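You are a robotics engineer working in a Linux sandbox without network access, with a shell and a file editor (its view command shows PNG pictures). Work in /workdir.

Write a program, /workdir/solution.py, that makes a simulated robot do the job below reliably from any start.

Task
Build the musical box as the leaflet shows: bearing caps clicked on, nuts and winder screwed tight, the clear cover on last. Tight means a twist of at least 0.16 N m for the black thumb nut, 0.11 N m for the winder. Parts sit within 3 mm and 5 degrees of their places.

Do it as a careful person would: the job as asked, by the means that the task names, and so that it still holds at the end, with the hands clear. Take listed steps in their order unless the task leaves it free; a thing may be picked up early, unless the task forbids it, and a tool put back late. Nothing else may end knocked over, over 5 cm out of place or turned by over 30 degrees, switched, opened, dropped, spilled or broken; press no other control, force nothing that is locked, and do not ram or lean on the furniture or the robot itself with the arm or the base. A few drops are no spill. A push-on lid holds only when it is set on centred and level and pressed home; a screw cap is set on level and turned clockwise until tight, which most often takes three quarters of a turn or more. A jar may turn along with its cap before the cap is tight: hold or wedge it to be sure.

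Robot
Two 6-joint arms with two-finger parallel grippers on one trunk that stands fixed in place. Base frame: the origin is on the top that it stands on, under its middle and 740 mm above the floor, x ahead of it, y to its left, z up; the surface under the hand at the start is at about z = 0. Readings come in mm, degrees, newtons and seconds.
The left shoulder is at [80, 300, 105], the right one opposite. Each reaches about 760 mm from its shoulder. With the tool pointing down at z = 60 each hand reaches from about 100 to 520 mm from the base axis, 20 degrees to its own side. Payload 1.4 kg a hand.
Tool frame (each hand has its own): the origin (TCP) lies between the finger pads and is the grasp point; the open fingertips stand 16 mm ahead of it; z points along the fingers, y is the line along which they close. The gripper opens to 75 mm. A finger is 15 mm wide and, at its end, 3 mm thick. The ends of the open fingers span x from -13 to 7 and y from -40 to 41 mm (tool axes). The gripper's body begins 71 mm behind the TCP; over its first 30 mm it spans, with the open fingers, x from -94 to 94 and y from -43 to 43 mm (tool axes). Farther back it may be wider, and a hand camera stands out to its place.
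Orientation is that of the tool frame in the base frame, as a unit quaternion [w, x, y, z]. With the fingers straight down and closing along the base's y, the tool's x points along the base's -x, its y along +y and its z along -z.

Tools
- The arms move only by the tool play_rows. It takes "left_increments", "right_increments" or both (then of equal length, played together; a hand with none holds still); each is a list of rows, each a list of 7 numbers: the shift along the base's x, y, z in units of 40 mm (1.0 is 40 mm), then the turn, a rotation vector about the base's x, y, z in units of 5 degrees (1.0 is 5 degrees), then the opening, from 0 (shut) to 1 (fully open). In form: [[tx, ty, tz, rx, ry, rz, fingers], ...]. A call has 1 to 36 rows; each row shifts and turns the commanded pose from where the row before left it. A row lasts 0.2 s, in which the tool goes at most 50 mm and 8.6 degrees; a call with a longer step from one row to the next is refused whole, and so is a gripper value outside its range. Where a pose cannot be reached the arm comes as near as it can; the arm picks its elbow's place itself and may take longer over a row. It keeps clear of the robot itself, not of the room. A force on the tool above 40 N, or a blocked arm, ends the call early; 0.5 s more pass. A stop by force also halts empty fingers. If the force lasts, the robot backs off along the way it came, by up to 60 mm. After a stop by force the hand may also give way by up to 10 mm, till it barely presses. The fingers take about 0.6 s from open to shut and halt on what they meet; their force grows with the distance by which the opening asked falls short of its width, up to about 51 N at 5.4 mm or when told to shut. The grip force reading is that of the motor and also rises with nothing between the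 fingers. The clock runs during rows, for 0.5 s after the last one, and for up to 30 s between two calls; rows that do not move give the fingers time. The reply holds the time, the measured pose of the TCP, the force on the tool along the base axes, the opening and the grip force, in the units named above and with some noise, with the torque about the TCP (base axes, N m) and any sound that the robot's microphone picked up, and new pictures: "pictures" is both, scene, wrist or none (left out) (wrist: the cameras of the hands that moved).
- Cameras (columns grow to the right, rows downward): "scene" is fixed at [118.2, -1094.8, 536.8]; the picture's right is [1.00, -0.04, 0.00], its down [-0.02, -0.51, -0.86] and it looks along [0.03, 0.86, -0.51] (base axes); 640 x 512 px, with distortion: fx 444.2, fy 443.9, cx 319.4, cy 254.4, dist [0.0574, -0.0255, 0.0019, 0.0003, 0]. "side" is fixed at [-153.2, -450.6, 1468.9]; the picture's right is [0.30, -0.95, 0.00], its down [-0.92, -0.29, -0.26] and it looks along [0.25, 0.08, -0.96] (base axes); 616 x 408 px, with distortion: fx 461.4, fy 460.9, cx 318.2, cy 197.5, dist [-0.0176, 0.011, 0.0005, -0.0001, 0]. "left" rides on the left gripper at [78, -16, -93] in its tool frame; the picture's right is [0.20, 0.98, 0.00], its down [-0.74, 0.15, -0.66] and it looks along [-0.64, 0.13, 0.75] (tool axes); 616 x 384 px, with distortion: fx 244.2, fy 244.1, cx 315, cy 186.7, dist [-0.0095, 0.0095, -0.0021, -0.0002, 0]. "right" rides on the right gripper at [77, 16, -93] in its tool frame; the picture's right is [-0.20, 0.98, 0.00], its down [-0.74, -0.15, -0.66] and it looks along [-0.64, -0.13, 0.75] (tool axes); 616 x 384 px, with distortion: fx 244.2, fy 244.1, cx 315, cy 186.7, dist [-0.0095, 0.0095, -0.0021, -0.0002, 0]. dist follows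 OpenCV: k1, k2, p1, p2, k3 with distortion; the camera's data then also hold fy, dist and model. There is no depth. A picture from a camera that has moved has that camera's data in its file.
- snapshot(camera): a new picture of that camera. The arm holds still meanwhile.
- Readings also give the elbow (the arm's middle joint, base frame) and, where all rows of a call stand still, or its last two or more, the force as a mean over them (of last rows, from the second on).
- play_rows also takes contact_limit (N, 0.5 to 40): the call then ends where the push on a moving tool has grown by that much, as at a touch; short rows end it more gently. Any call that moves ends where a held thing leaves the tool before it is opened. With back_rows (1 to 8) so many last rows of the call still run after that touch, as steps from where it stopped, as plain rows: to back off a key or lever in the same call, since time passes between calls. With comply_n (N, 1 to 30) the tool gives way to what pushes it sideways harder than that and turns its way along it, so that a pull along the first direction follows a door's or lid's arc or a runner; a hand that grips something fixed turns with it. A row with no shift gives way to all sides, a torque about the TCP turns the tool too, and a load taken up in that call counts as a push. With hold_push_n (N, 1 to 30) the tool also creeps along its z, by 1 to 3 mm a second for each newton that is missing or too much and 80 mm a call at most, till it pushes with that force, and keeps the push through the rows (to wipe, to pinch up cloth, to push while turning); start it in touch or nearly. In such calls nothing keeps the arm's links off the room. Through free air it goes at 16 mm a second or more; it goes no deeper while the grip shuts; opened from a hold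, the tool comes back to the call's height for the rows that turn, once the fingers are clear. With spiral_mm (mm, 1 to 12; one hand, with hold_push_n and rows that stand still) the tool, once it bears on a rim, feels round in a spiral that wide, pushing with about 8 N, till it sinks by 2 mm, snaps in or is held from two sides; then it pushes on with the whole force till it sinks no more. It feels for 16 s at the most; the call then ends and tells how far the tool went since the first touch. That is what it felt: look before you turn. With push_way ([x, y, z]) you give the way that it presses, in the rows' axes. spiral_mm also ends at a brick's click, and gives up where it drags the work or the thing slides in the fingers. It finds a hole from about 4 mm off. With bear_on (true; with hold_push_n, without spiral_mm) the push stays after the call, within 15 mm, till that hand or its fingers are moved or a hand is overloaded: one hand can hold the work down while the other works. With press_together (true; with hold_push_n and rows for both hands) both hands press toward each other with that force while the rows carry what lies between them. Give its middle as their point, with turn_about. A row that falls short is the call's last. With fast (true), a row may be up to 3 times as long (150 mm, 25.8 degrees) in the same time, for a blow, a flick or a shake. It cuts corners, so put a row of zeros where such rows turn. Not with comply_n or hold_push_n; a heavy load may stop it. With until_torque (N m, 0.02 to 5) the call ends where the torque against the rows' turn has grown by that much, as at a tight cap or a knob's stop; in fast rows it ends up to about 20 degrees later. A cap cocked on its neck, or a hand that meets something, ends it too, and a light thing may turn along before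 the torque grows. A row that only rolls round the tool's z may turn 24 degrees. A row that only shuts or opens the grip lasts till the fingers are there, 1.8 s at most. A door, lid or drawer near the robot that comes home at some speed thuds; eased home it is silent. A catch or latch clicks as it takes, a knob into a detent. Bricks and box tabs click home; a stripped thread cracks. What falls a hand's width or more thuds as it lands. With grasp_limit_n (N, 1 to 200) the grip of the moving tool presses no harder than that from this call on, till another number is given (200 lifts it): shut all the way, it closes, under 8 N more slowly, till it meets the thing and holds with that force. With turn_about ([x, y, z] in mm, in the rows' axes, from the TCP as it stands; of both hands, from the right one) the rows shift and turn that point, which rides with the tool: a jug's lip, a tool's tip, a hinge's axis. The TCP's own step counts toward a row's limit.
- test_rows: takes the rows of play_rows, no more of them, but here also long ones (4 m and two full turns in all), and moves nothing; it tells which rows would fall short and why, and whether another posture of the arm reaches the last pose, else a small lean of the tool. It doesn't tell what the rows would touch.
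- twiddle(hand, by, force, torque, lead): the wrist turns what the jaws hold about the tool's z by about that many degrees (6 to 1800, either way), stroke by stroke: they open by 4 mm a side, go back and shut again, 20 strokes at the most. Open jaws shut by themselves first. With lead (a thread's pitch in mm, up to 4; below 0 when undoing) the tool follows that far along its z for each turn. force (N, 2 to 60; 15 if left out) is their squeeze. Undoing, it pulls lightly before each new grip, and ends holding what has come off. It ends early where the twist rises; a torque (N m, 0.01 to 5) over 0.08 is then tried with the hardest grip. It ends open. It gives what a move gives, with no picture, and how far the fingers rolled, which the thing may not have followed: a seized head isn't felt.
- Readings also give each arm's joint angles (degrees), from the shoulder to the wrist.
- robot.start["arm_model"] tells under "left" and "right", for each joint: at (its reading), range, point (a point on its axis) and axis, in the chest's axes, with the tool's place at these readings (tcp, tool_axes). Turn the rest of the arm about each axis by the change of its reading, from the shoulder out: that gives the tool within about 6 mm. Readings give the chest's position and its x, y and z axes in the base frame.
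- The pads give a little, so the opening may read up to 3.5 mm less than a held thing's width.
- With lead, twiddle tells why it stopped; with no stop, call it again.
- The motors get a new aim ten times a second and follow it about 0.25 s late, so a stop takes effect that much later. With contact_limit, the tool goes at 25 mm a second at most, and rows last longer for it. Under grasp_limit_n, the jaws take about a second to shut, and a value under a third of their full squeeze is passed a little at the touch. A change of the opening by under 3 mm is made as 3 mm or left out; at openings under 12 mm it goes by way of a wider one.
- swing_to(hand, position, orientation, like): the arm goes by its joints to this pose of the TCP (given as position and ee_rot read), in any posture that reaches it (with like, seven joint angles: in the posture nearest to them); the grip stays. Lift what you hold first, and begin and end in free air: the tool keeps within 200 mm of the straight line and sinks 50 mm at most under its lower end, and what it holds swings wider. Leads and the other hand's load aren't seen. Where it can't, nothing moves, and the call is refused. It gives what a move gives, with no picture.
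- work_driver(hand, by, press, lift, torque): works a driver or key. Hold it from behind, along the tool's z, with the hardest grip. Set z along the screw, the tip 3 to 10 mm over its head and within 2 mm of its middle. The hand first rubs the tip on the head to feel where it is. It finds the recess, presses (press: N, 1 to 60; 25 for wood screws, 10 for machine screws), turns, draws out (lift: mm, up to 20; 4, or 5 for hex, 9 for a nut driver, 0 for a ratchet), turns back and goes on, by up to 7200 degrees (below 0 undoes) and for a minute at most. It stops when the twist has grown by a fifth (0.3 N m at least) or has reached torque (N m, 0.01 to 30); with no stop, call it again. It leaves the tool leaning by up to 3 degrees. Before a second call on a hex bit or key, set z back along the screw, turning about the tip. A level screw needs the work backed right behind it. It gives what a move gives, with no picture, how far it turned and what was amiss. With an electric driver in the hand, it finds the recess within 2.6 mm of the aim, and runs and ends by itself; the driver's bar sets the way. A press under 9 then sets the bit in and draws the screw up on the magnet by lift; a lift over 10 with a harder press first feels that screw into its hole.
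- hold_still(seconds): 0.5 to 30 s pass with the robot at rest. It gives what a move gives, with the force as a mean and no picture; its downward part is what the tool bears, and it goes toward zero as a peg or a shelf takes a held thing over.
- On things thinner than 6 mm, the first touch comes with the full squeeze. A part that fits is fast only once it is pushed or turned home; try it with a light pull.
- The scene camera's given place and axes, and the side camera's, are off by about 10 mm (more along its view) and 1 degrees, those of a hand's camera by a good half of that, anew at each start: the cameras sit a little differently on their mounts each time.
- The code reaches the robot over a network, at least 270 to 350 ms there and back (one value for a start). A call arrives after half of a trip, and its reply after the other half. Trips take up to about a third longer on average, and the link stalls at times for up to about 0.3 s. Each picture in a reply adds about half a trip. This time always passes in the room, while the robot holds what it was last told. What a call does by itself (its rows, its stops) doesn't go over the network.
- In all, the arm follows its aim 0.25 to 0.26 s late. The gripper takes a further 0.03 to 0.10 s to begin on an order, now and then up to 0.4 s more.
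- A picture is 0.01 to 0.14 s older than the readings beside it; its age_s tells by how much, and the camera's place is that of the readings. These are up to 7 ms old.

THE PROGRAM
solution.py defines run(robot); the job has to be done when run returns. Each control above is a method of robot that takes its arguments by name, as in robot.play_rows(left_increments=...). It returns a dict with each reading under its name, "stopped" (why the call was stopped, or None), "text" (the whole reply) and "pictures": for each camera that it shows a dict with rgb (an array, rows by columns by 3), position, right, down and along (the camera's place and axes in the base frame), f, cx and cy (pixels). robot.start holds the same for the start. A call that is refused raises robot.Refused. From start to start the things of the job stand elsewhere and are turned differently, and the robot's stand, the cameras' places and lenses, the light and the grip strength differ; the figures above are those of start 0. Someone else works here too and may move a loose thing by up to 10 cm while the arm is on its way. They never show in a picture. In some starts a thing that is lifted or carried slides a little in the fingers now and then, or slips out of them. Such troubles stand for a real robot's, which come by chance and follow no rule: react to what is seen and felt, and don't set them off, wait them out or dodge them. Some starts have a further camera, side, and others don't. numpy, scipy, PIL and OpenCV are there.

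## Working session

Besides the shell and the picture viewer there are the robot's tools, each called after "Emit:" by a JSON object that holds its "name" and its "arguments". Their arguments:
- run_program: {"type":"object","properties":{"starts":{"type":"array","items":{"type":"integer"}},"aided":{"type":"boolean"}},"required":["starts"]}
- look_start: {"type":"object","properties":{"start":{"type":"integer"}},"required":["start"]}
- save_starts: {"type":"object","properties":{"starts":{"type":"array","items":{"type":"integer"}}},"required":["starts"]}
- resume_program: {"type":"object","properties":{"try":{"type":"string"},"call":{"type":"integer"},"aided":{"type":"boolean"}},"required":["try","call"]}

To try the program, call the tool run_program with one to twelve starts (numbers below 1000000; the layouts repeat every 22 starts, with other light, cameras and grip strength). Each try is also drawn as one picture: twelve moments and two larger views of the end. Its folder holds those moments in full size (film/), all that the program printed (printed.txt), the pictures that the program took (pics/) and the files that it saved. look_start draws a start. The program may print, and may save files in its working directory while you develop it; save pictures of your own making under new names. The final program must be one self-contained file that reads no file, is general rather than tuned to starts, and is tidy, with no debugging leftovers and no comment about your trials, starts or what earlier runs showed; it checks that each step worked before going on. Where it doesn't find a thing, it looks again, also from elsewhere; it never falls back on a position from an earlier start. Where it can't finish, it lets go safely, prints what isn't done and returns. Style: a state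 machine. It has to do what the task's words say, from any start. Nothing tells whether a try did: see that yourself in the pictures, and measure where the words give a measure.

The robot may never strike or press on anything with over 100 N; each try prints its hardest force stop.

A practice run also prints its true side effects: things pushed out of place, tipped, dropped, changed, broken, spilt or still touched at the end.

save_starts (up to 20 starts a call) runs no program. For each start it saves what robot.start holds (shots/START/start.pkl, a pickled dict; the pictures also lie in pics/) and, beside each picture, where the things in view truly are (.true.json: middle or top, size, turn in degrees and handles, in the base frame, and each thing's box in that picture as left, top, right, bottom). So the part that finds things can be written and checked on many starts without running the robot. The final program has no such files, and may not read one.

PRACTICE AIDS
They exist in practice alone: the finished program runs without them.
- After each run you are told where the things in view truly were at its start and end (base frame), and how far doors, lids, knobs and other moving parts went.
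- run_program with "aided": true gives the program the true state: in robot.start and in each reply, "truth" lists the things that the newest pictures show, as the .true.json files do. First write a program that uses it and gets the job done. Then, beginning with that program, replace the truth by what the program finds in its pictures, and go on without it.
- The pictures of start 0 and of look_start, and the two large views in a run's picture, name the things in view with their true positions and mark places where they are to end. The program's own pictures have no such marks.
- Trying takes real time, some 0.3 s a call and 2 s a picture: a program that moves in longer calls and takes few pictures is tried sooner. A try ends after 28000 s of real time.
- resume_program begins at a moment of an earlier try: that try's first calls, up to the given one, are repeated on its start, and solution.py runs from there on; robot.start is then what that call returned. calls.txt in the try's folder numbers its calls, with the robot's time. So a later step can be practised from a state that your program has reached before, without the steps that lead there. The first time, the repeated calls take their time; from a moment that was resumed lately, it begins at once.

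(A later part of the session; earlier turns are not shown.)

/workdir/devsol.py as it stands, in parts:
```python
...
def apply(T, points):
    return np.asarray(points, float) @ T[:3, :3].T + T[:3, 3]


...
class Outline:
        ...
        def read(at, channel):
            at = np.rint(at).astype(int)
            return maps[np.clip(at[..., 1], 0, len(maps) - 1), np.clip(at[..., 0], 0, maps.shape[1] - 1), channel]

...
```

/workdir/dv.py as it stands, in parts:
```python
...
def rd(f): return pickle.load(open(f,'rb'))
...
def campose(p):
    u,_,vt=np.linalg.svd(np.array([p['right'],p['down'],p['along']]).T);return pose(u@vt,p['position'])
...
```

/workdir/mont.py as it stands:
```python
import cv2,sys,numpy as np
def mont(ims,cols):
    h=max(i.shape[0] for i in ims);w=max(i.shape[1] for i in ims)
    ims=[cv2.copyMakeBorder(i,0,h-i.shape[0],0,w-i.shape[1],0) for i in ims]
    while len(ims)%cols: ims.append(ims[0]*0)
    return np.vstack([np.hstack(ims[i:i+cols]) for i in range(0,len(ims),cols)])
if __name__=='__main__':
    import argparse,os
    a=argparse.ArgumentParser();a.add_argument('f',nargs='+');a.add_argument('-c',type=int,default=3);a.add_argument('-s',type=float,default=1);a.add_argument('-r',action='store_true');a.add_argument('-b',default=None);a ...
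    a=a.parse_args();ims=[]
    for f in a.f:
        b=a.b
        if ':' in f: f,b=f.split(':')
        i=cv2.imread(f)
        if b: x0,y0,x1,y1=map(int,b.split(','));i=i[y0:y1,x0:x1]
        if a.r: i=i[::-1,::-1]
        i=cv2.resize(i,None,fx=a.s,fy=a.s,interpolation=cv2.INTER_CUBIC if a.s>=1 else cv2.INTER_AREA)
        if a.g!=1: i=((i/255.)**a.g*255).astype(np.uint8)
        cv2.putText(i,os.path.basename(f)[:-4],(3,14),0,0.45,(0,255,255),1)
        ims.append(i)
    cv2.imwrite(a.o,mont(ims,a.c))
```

View /workdir/v/m.png

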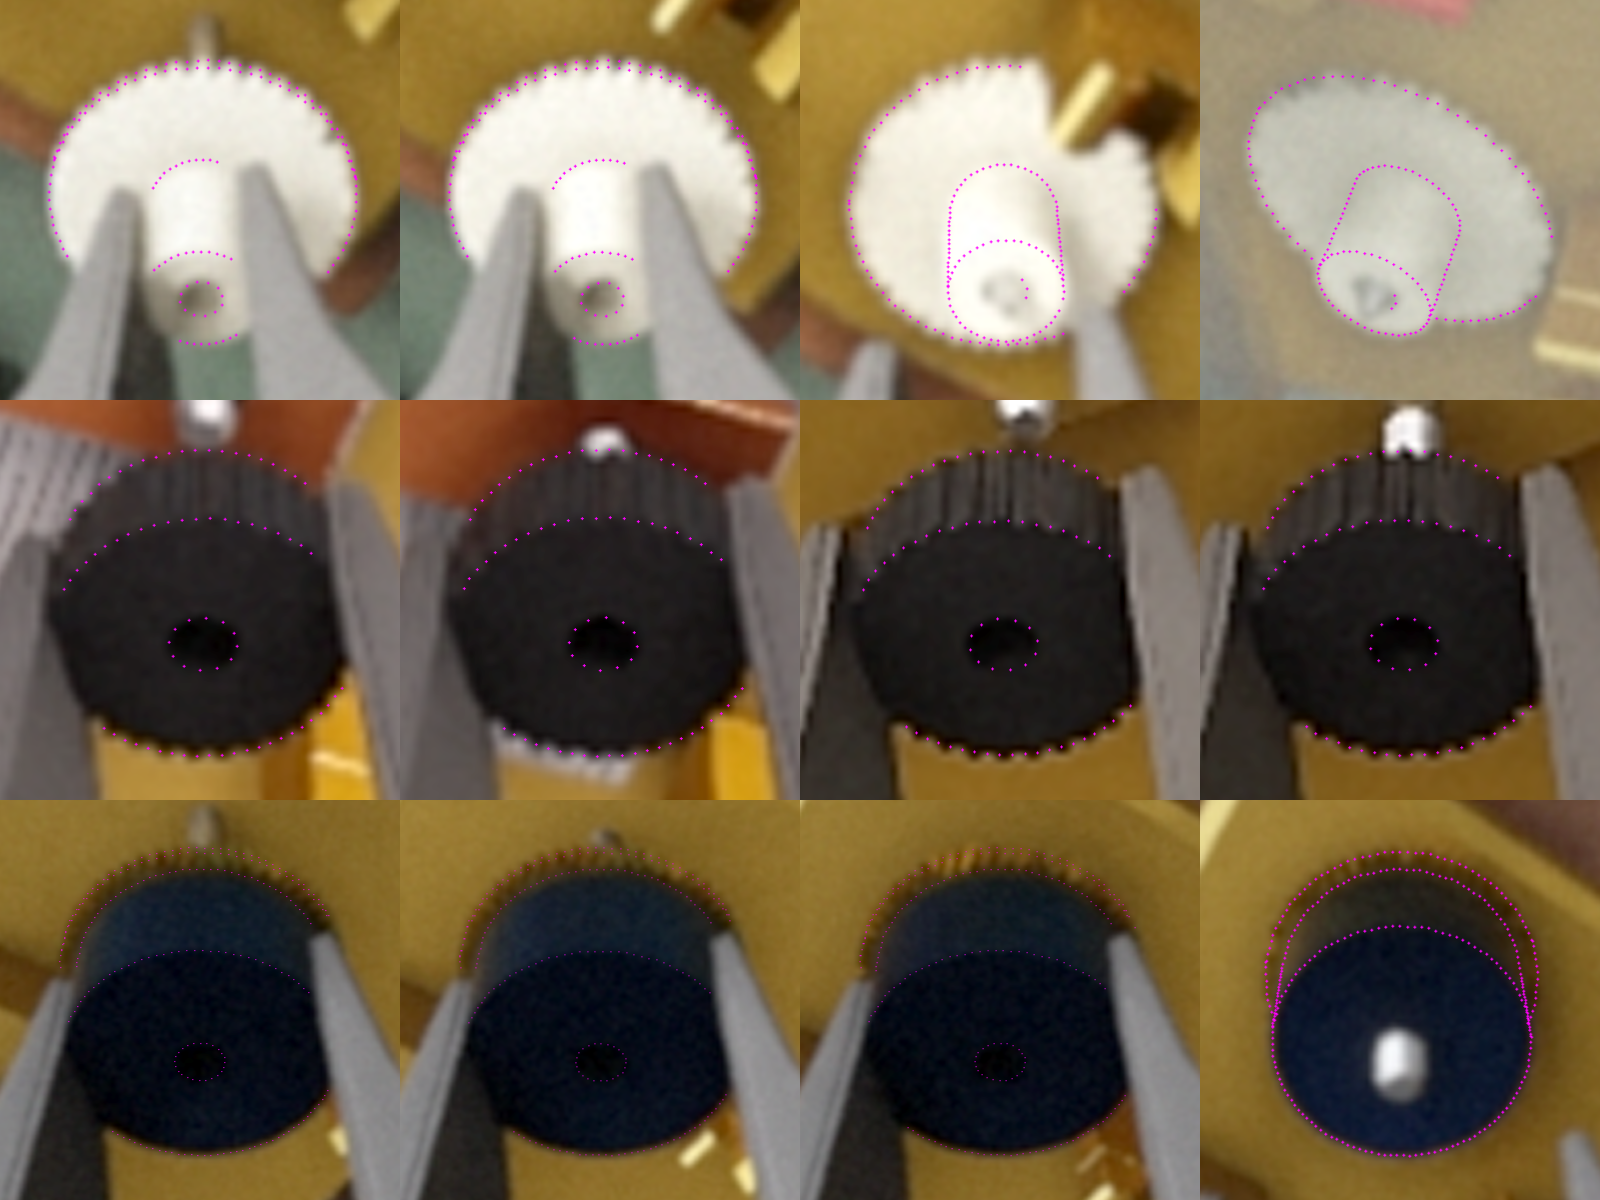

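```bash
cd /workdir && python3 - <<'E'
exec(open('dv.py').read())
seen={};best={}
for d in sorted(glob.glob('runs/010_start*')):
    for f in sorted(glob.glob(d+'/rec/*.pkl')):
        n,k,r=rd(f)
        for t in r.get('truth',[]):
            if t['name'] not in seen: seen[t['name']]=t;print({a:b for a,b in t.items() if a!='box'}) if 'rest' in t['name'] or 'leaf' in t['name'] or 'base' in t['name'] else 0
            if 'rest' in t['name'] and 'right' in (r.get('pictures') or {}):
                p=r['pictures']['right'];c=apply(inv(campose(p)),t['centre']);uv=c[:2]/c[2]*244+(315,187)
                if c[2]>0 and 70<uv[0]<546 and 60<uv[1]<300: best.setdefault(t['name'],[]).append((np.linalg.norm(c),f,uv))
tiles=[]
for n,v in best.items():
    v.sort(key=lambda a:a[0]);used=[]
    for d,f,uv in v:
        if any(f[:16]==g[:16] and abs(int(f[-8:-4])-int(g[-8:-4]))<6 for g in used): continue
        used.append(f);r=244*75/d;im=rd(f)[2]['pictures']['right']['rgb'][:,:,::-1];tiles.append(cv2.resize(cv2.getRectSubPix(np.ascontiguousarray(im),(int(2*r),int(2*r)),tuple(map(float,uv))),(400,400),interpolation=cv2.INTER_CUBIC));print(n,f,d)
        if len(used)==4: break
cv2.imwrite('v/m.png',np.vstack([np.hstack(tiles[i:i+4]) for i in range(0,8,4)]))
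E
```

```text
{'name': 'comb rest', 'centre': [395.0, -400.0, 7.0], 'size': [90.0, 100.0, 14.0], 'yaw': -90.0, 'tilt': 0, 'foot_top_z': [0.0, 14.0]}
{'name': 'musical box base', 'centre': [275.0, -160.0, 37.0], 'size': [260.0, 150.0, 73.0], 'yaw': -90.0, 'tilt': 0, 'foot_top_z': [0.0, 73.0]}
{'name': 'cylinder rest', 'centre': [220.0, -400.0, 7.0], 'size': [100.0, 44.0, 14.0], 'yaw': -90.0, 'tilt': 0, 'foot_top_z': [0.0, 14.0]}
{'name': 'musical box leaflet', 'centre': [619.0, -360.0, 133.0], 'size': [420.0, 193.0, 265.0], 'yaw': -90.0, 'tilt': 0, 'foot_top_z': [0.0, 265.0]}
comb rest runs/010_start19/rec/0007.pkl 146.69744374050967
comb rest runs/010_start0/rec/0094.pkl 153.28956259315237
comb rest runs/010_start19/rec/0022.pkl 155.5880779494367
comb rest runs/010_start0/rec/0050.pkl 173.19838336427978
cylinder rest runs/010_start0/rec/0032.pkl 131.7299130797558
cylinder rest runs/010_start0/rec/0062.pkl 140.76768094985445
cylinder rest runs/010_start0/rec/0050.pkl 151.2272462223656
cylinder rest runs/010_start0/rec/0026.pkl 157.86291521443536
```

```bash
cd /workdir; ls; wc -l src/*.py *.py; cat src/a_geom.py src/b_shape.py
```

```text
__pycache__
ba2.py
ba_base.py
cal.py
cal2.py
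cal3.py
dbg.py
dev.py
devhook.py
devsol.py
dump.py
dv.py
exp1.py
exp2.py
fing.py
fing2.py
fing3.py
fm.py
m2.py
mk.sh
mock.py
mont.py
old
parts.py
pics
runs
shots
solution.py
src
start0
t1.py
t10.py
t11.py
t12.py
t2.py
t3.py
t4.py
t5.py
t6.py
t7.py
t8b.py
t9.py
tplan.py
truth.py
v
   136 src/a_geom.py
    87 src/b_shape.py
   128 src/c_models.py
    17 src/cam.py
   205 src/d_vision.py
   161 src/e_belief.py
    34 src/edge.py
    33 src/exp0.py
    92 src/f_arm.py
   207 src/g_plan.py
    87 src/i_skills.py
    59 src/kin.py
    72 src/shape.py
    30 ba2.py
    31 ba_base.py
    32 cal.py
    13 cal2.py
    15 cal3.py
    12 dbg.py
    55 dev.py
    35 devhook.py
  1235 devsol.py
     7 dump.py
    77 dv.py
    50 exp1.py
    97 exp2.py
    21 fing.py
    74 fing2.py
    56 fing3.py
     5 fm.py
     8 m2.py
    22 mock.py
    21 mont.py
    20 parts.py
     3 solution.py
    10 t1.py
    27 t10.py
    12 t11.py
    16 t12.py
    19 t2.py
    10 t3.py
    27 t4.py
    10 t5.py
    15 t6.py
    38 t7.py
     4 t8b.py
    17 t9.py
    41 tplan.py
    34 truth.py
  3517 total
import math

import cv2
import numpy as np
from scipy.spatial import ConvexHull
from scipy.spatial.transform import Rotation

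# ---------------------------------------------------------------- geometry (mm, degrees)

X, Y, Z = np.eye(3)
DOWN = np.diag([-1.0, 1.0, -1.0])


def spin(vector):
    return Rotation.from_rotvec(np.asarray(vector, float), degrees=True).as_matrix()


def spin_of(R):
    return Rotation.from_matrix(R).as_rotvec(degrees=True)


def about(axis, angle):
    c, s = math.cos(math.radians(angle)), math.sin(math.radians(angle))
    i, j = (axis + 1) % 3, (axis + 2) % 3
    R = np.eye(3)
    R[i, i], R[i, j], R[j, i], R[j, j] = c, -s, s, c
    return R


def pose(R=None, p=(0, 0, 0)):
    T = np.eye(4)
    T[:3, 3] = p
    if R is not None:
        T[:3, :3] = R
    return T


def shift(x=0.0, y=0.0, z=0.0):
    return pose(None, (x, y, z))


def flat(x, y, z, yaw):
    return pose(about(2, yaw), (x, y, z))


def turn(axis, angle):
    return pose(about(axis, angle))


def inv(T):
    return pose(T[:3, :3].T, -T[:3, :3].T @ T[:3, 3])


def apply(T, points):
    return np.asarray(points, float) @ T[:3, :3].T + T[:3, 3]


def twist(six):
    return pose(spin(six[3:]), six[:3])


def twist_of(T):
    return np.r_[T[:3, 3], spin_of(T[:3, :3])]


def adjoint(T):
    """Carries a small twist from the frame T into the frame that T is given in."""
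    A = np.zeros((6, 6))
    A[:3, :3] = A[3:, 3:] = T[:3, :3]
    A[:3, 3:] = np.cross(T[:3, 3], T[:3, :3].T).T * math.pi / 180
    return A


def bearing(v):
    return math.degrees(math.atan2(v[1], v[0]))


def wrap(angle):
    return (angle + 180) % 360 - 180


def angle_between(a, b):
    return math.degrees(math.atan2(np.linalg.norm(np.cross(a, b)), np.dot(a, b)))


def facing(yaw, pitch=0.0):
    """Tool axes: camera behind when looking along yaw, fingers leaning forward by pitch."""
    return about(2, yaw) @ about(1, -pitch) @ DOWN


# ---------------------------------------------------------------- kinematics

JOINT_RANGE = np.array([[-148, 173], [-88, 118], [2, 175], [-88, 88], [2, 178], [-118, 118]], float)
COLUMN = np.array([60.0, -300.0, 105.0])
SHOULDER, UPPER_ARM, FOREARM, WRIST, HAND = 20.0, 264.0, (-60.0, 0.0, 245.0), 74.0, (-44.0, 0.0, -166.0)


def mirrored(T, side):
    """The left arm (side -1) is the mirror image of the right one (side 1)."""
    m = np.array([1.0, side, 1.0, 1.0])
    return T * np.outer(m, m)


def links(q, side):
    """The frames behind the six joints, and the tool's."""
    steps = [pose(about(2, q[0]), COLUMN), pose(about(1, q[1]), (SHOULDER, 0, 0)), pose(about(1, q[2]), (0, 0, UPPER_ARM)),
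             pose(about(1, q[3] - 180), FOREARM), pose(about(0, 90 - q[4]), (0, 0, -WRIST)), pose(about(2, -q[5])),
             pose(DOWN, HAND)]
    frames, T = [], np.eye(4)
    for step in steps:
        T = T @ step
        frames.append(mirrored(T, side))
    return frames


def joints_for(T, side):
    """The joint angles that put the tool at T (one pose or an array of them); NaN where it is out of reach."""
    T = mirrored(T, side)
    x, y, z = np.moveaxis(T[..., :3, :] @ (HAND[0], 0, HAND[2], 1) - COLUMN, -1, 0)
    q0 = np.arctan2(y, x)
    cos, sin = np.cos(q0)[..., None], np.sin(q0)[..., None]
    out, across = cos * T[..., 0, :] + sin * T[..., 1, :], cos * T[..., 1, :] - sin * T[..., 0, :]
    swing, roll = np.arcsin(np.clip(across[..., 2], -1, 1)), np.arctan2(across[..., 0], across[..., 1])
    pitch = np.arctan2(out[..., 2], -T[..., 2, 2])
    r, h = np.hypot(x, y) - SHOULDER - WRIST * np.sin(pitch), z + WRIST * np.cos(pitch)
    forearm = math.hypot(FOREARM[0], FOREARM[2])
    c = (r * r + h * h - UPPER_ARM ** 2 - forearm ** 2) / (2 * UPPER_ARM * forearm)
    bend = np.where(np.abs(c) < 1, np.arccos(np.clip(c, -1, 1)), np.nan)
    q1 = math.pi / 2 - np.arctan2(h, r) - np.arctan2(forearm * np.sin(bend), UPPER_ARM + forearm * c)
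    q2 = bend + math.atan2(-FOREARM[0], FOREARM[2])
    return wrap(np.degrees(np.stack([q0, q1, q2, math.pi - q1 - q2 - pitch, math.pi / 2 - swing, roll], -1)))


def leeway(q):
    """Degrees that the joints have left to their nearest limit."""
    return np.nan_to_num(np.minimum(q - JOINT_RANGE[:, 0], JOINT_RANGE[:, 1] - q).min(-1), nan=-99.0)


# ---------------------------------------------------------------- solid models

def box(x0, x1, y0, y1, z0, z1):
    return np.array([[x, y, z] for x in (x0, x1) for y in (y0, y1) for z in (z0, z1)], float)


def slab(half_x, half_y, z0, z1):
    return box(-half_x, half_x, -half_y, half_y, z0, z1)


def lathe(profile, x=0.0, y=0.0):
    """Corners of a convex body turned about z; profile holds (radius, z) pairs."""
    a = np.arange(24) * math.pi / 12
    return np.vstack([np.c_[x + 1.004 * r * np.cos(a), y + 1.004 * r * np.sin(a), 0 * a + z] for r, z in profile])


def rod(radius, z0, z1, x=0.0, y=0.0):
    return lathe([(radius, z0), (radius, z1)], x, y)


def prism(outline, y0, y1):
    """Corners of an outline in the x-z plane, drawn out along y."""
    return np.array([[x, y, z] for x, z in outline for y in (y0, y1)], float)


class Shape:
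    """A union of convex solids, each with a colour, and points strewn along its edges.

    holes are (x, y, z, radius) of round openings in faces that look up."""

    def __init__(self, solids, holes=(), step=1.5):
        self.solids = [np.asarray(corners, float) for _, corners in solids]
        self.colours = [colour for colour, _ in solids]
        planes, self.first, edges = [], [], []
        for k, v in enumerate(self.solids):
            hull = ConvexHull(v)
            eq = hull.equations
            self.first.append(len(planes))
            planes += list(eq[np.unique(np.round(eq, 4) + 0.0, axis=0, return_index=True)[1]])
            for i, (corners, neighbours) in enumerate(zip(hull.simplices, hull.neighbors)):
                for c, j in enumerate(neighbours):
                    cos = eq[i, :3] @ eq[j, :3]
                    if j > i and cos < 0.99999:
                        edges.append((v[corners[c - 1]], v[corners[c - 2]], eq[i, :3], eq[j, :3], cos < 0.93, k))
        for k, (x, y, z, radius) in enumerate(holes):
            v = lathe([(radius, z)], x, y)[::2]
            edges += [(v[i - 1], v[i], Z, Z, True, len(solids) + k) for i in range(len(v))]
        rows = []
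        for a, b, n1, n2, crease, k in edges:
            length = np.linalg.norm(b - a)
            count = max(1, round(length / max(step, length / 30)))
            weight = min(1.0, length / count / step)
            rows += [np.r_[a + (b - a) * (i + 0.5) / count, (b - a) / length, n1, n2, crease, weight, k] for i in range(count)]
        rows = np.array(rows)
        self.points, self.tangents, self.normals = rows[:, 0:3], rows[:, 3:6], (rows[:, 6:9], rows[:, 9:12])
        self.crease, self.weights, self.owner = rows[:, 12] > 0, rows[:, 13], rows[:, 14].astype(int)
        self.colours = np.array(self.colours + [""] * len(holes))
        self.planes = np.array(planes, np.float32)
        self.corners = np.vstack(self.solids)
        self.centre = (self.corners.min(0) + self.corners.max(0)) / 2
        self.radius = float(np.linalg.norm(self.corners - self.centre, axis=1).max())
        probes = np.vstack([self.corners, self.points])
        self.probes = probes[np.unique(np.round(probes / 2.5), axis=0, return_index=True)[1]]

    def distance(self, points):
        """A lower bound of each point's distance from the shape, negative inside it."""
        d = np.float32(points) @ self.planes[:, :3].T + self.planes[:, 3]
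        return np.maximum.reduceat(d, self.first, axis=1).min(1)

    def hides(self, points, eye, slack):
        """Which of the points the shape, shrunk by slack, hides from the eye."""
        at_point = np.float32(points) @ self.planes[:, :3].T + (self.planes[:, 3] + np.float32(slack))
        change = at_point - (self.planes[:, :3] @ np.float32(eye) + self.planes[:, 3] + np.float32(slack))
        change[np.abs(change) < 1e-6] = 1e-6
        t = at_point / change
        enter = np.maximum.reduceat(np.where(change > 0, t, 0), self.first, axis=1)
        leave = np.minimum.reduceat(np.where(change > 0, 1, t), self.first, axis=1)
        return (np.maximum(enter, 0) < np.minimum(leave, 1)).any(1)

    def edges_from(self, eye):
        """The edge points that face the eye, and which of them lie on a solid's outline."""
        front = [((eye - self.points) * n).sum(1) > 0 for n in self.normals]
        outline = front[0] != front[1]
        index = np.nonzero(outline | (front[0] & self.crease))[0]
        return index, outline[index]
```

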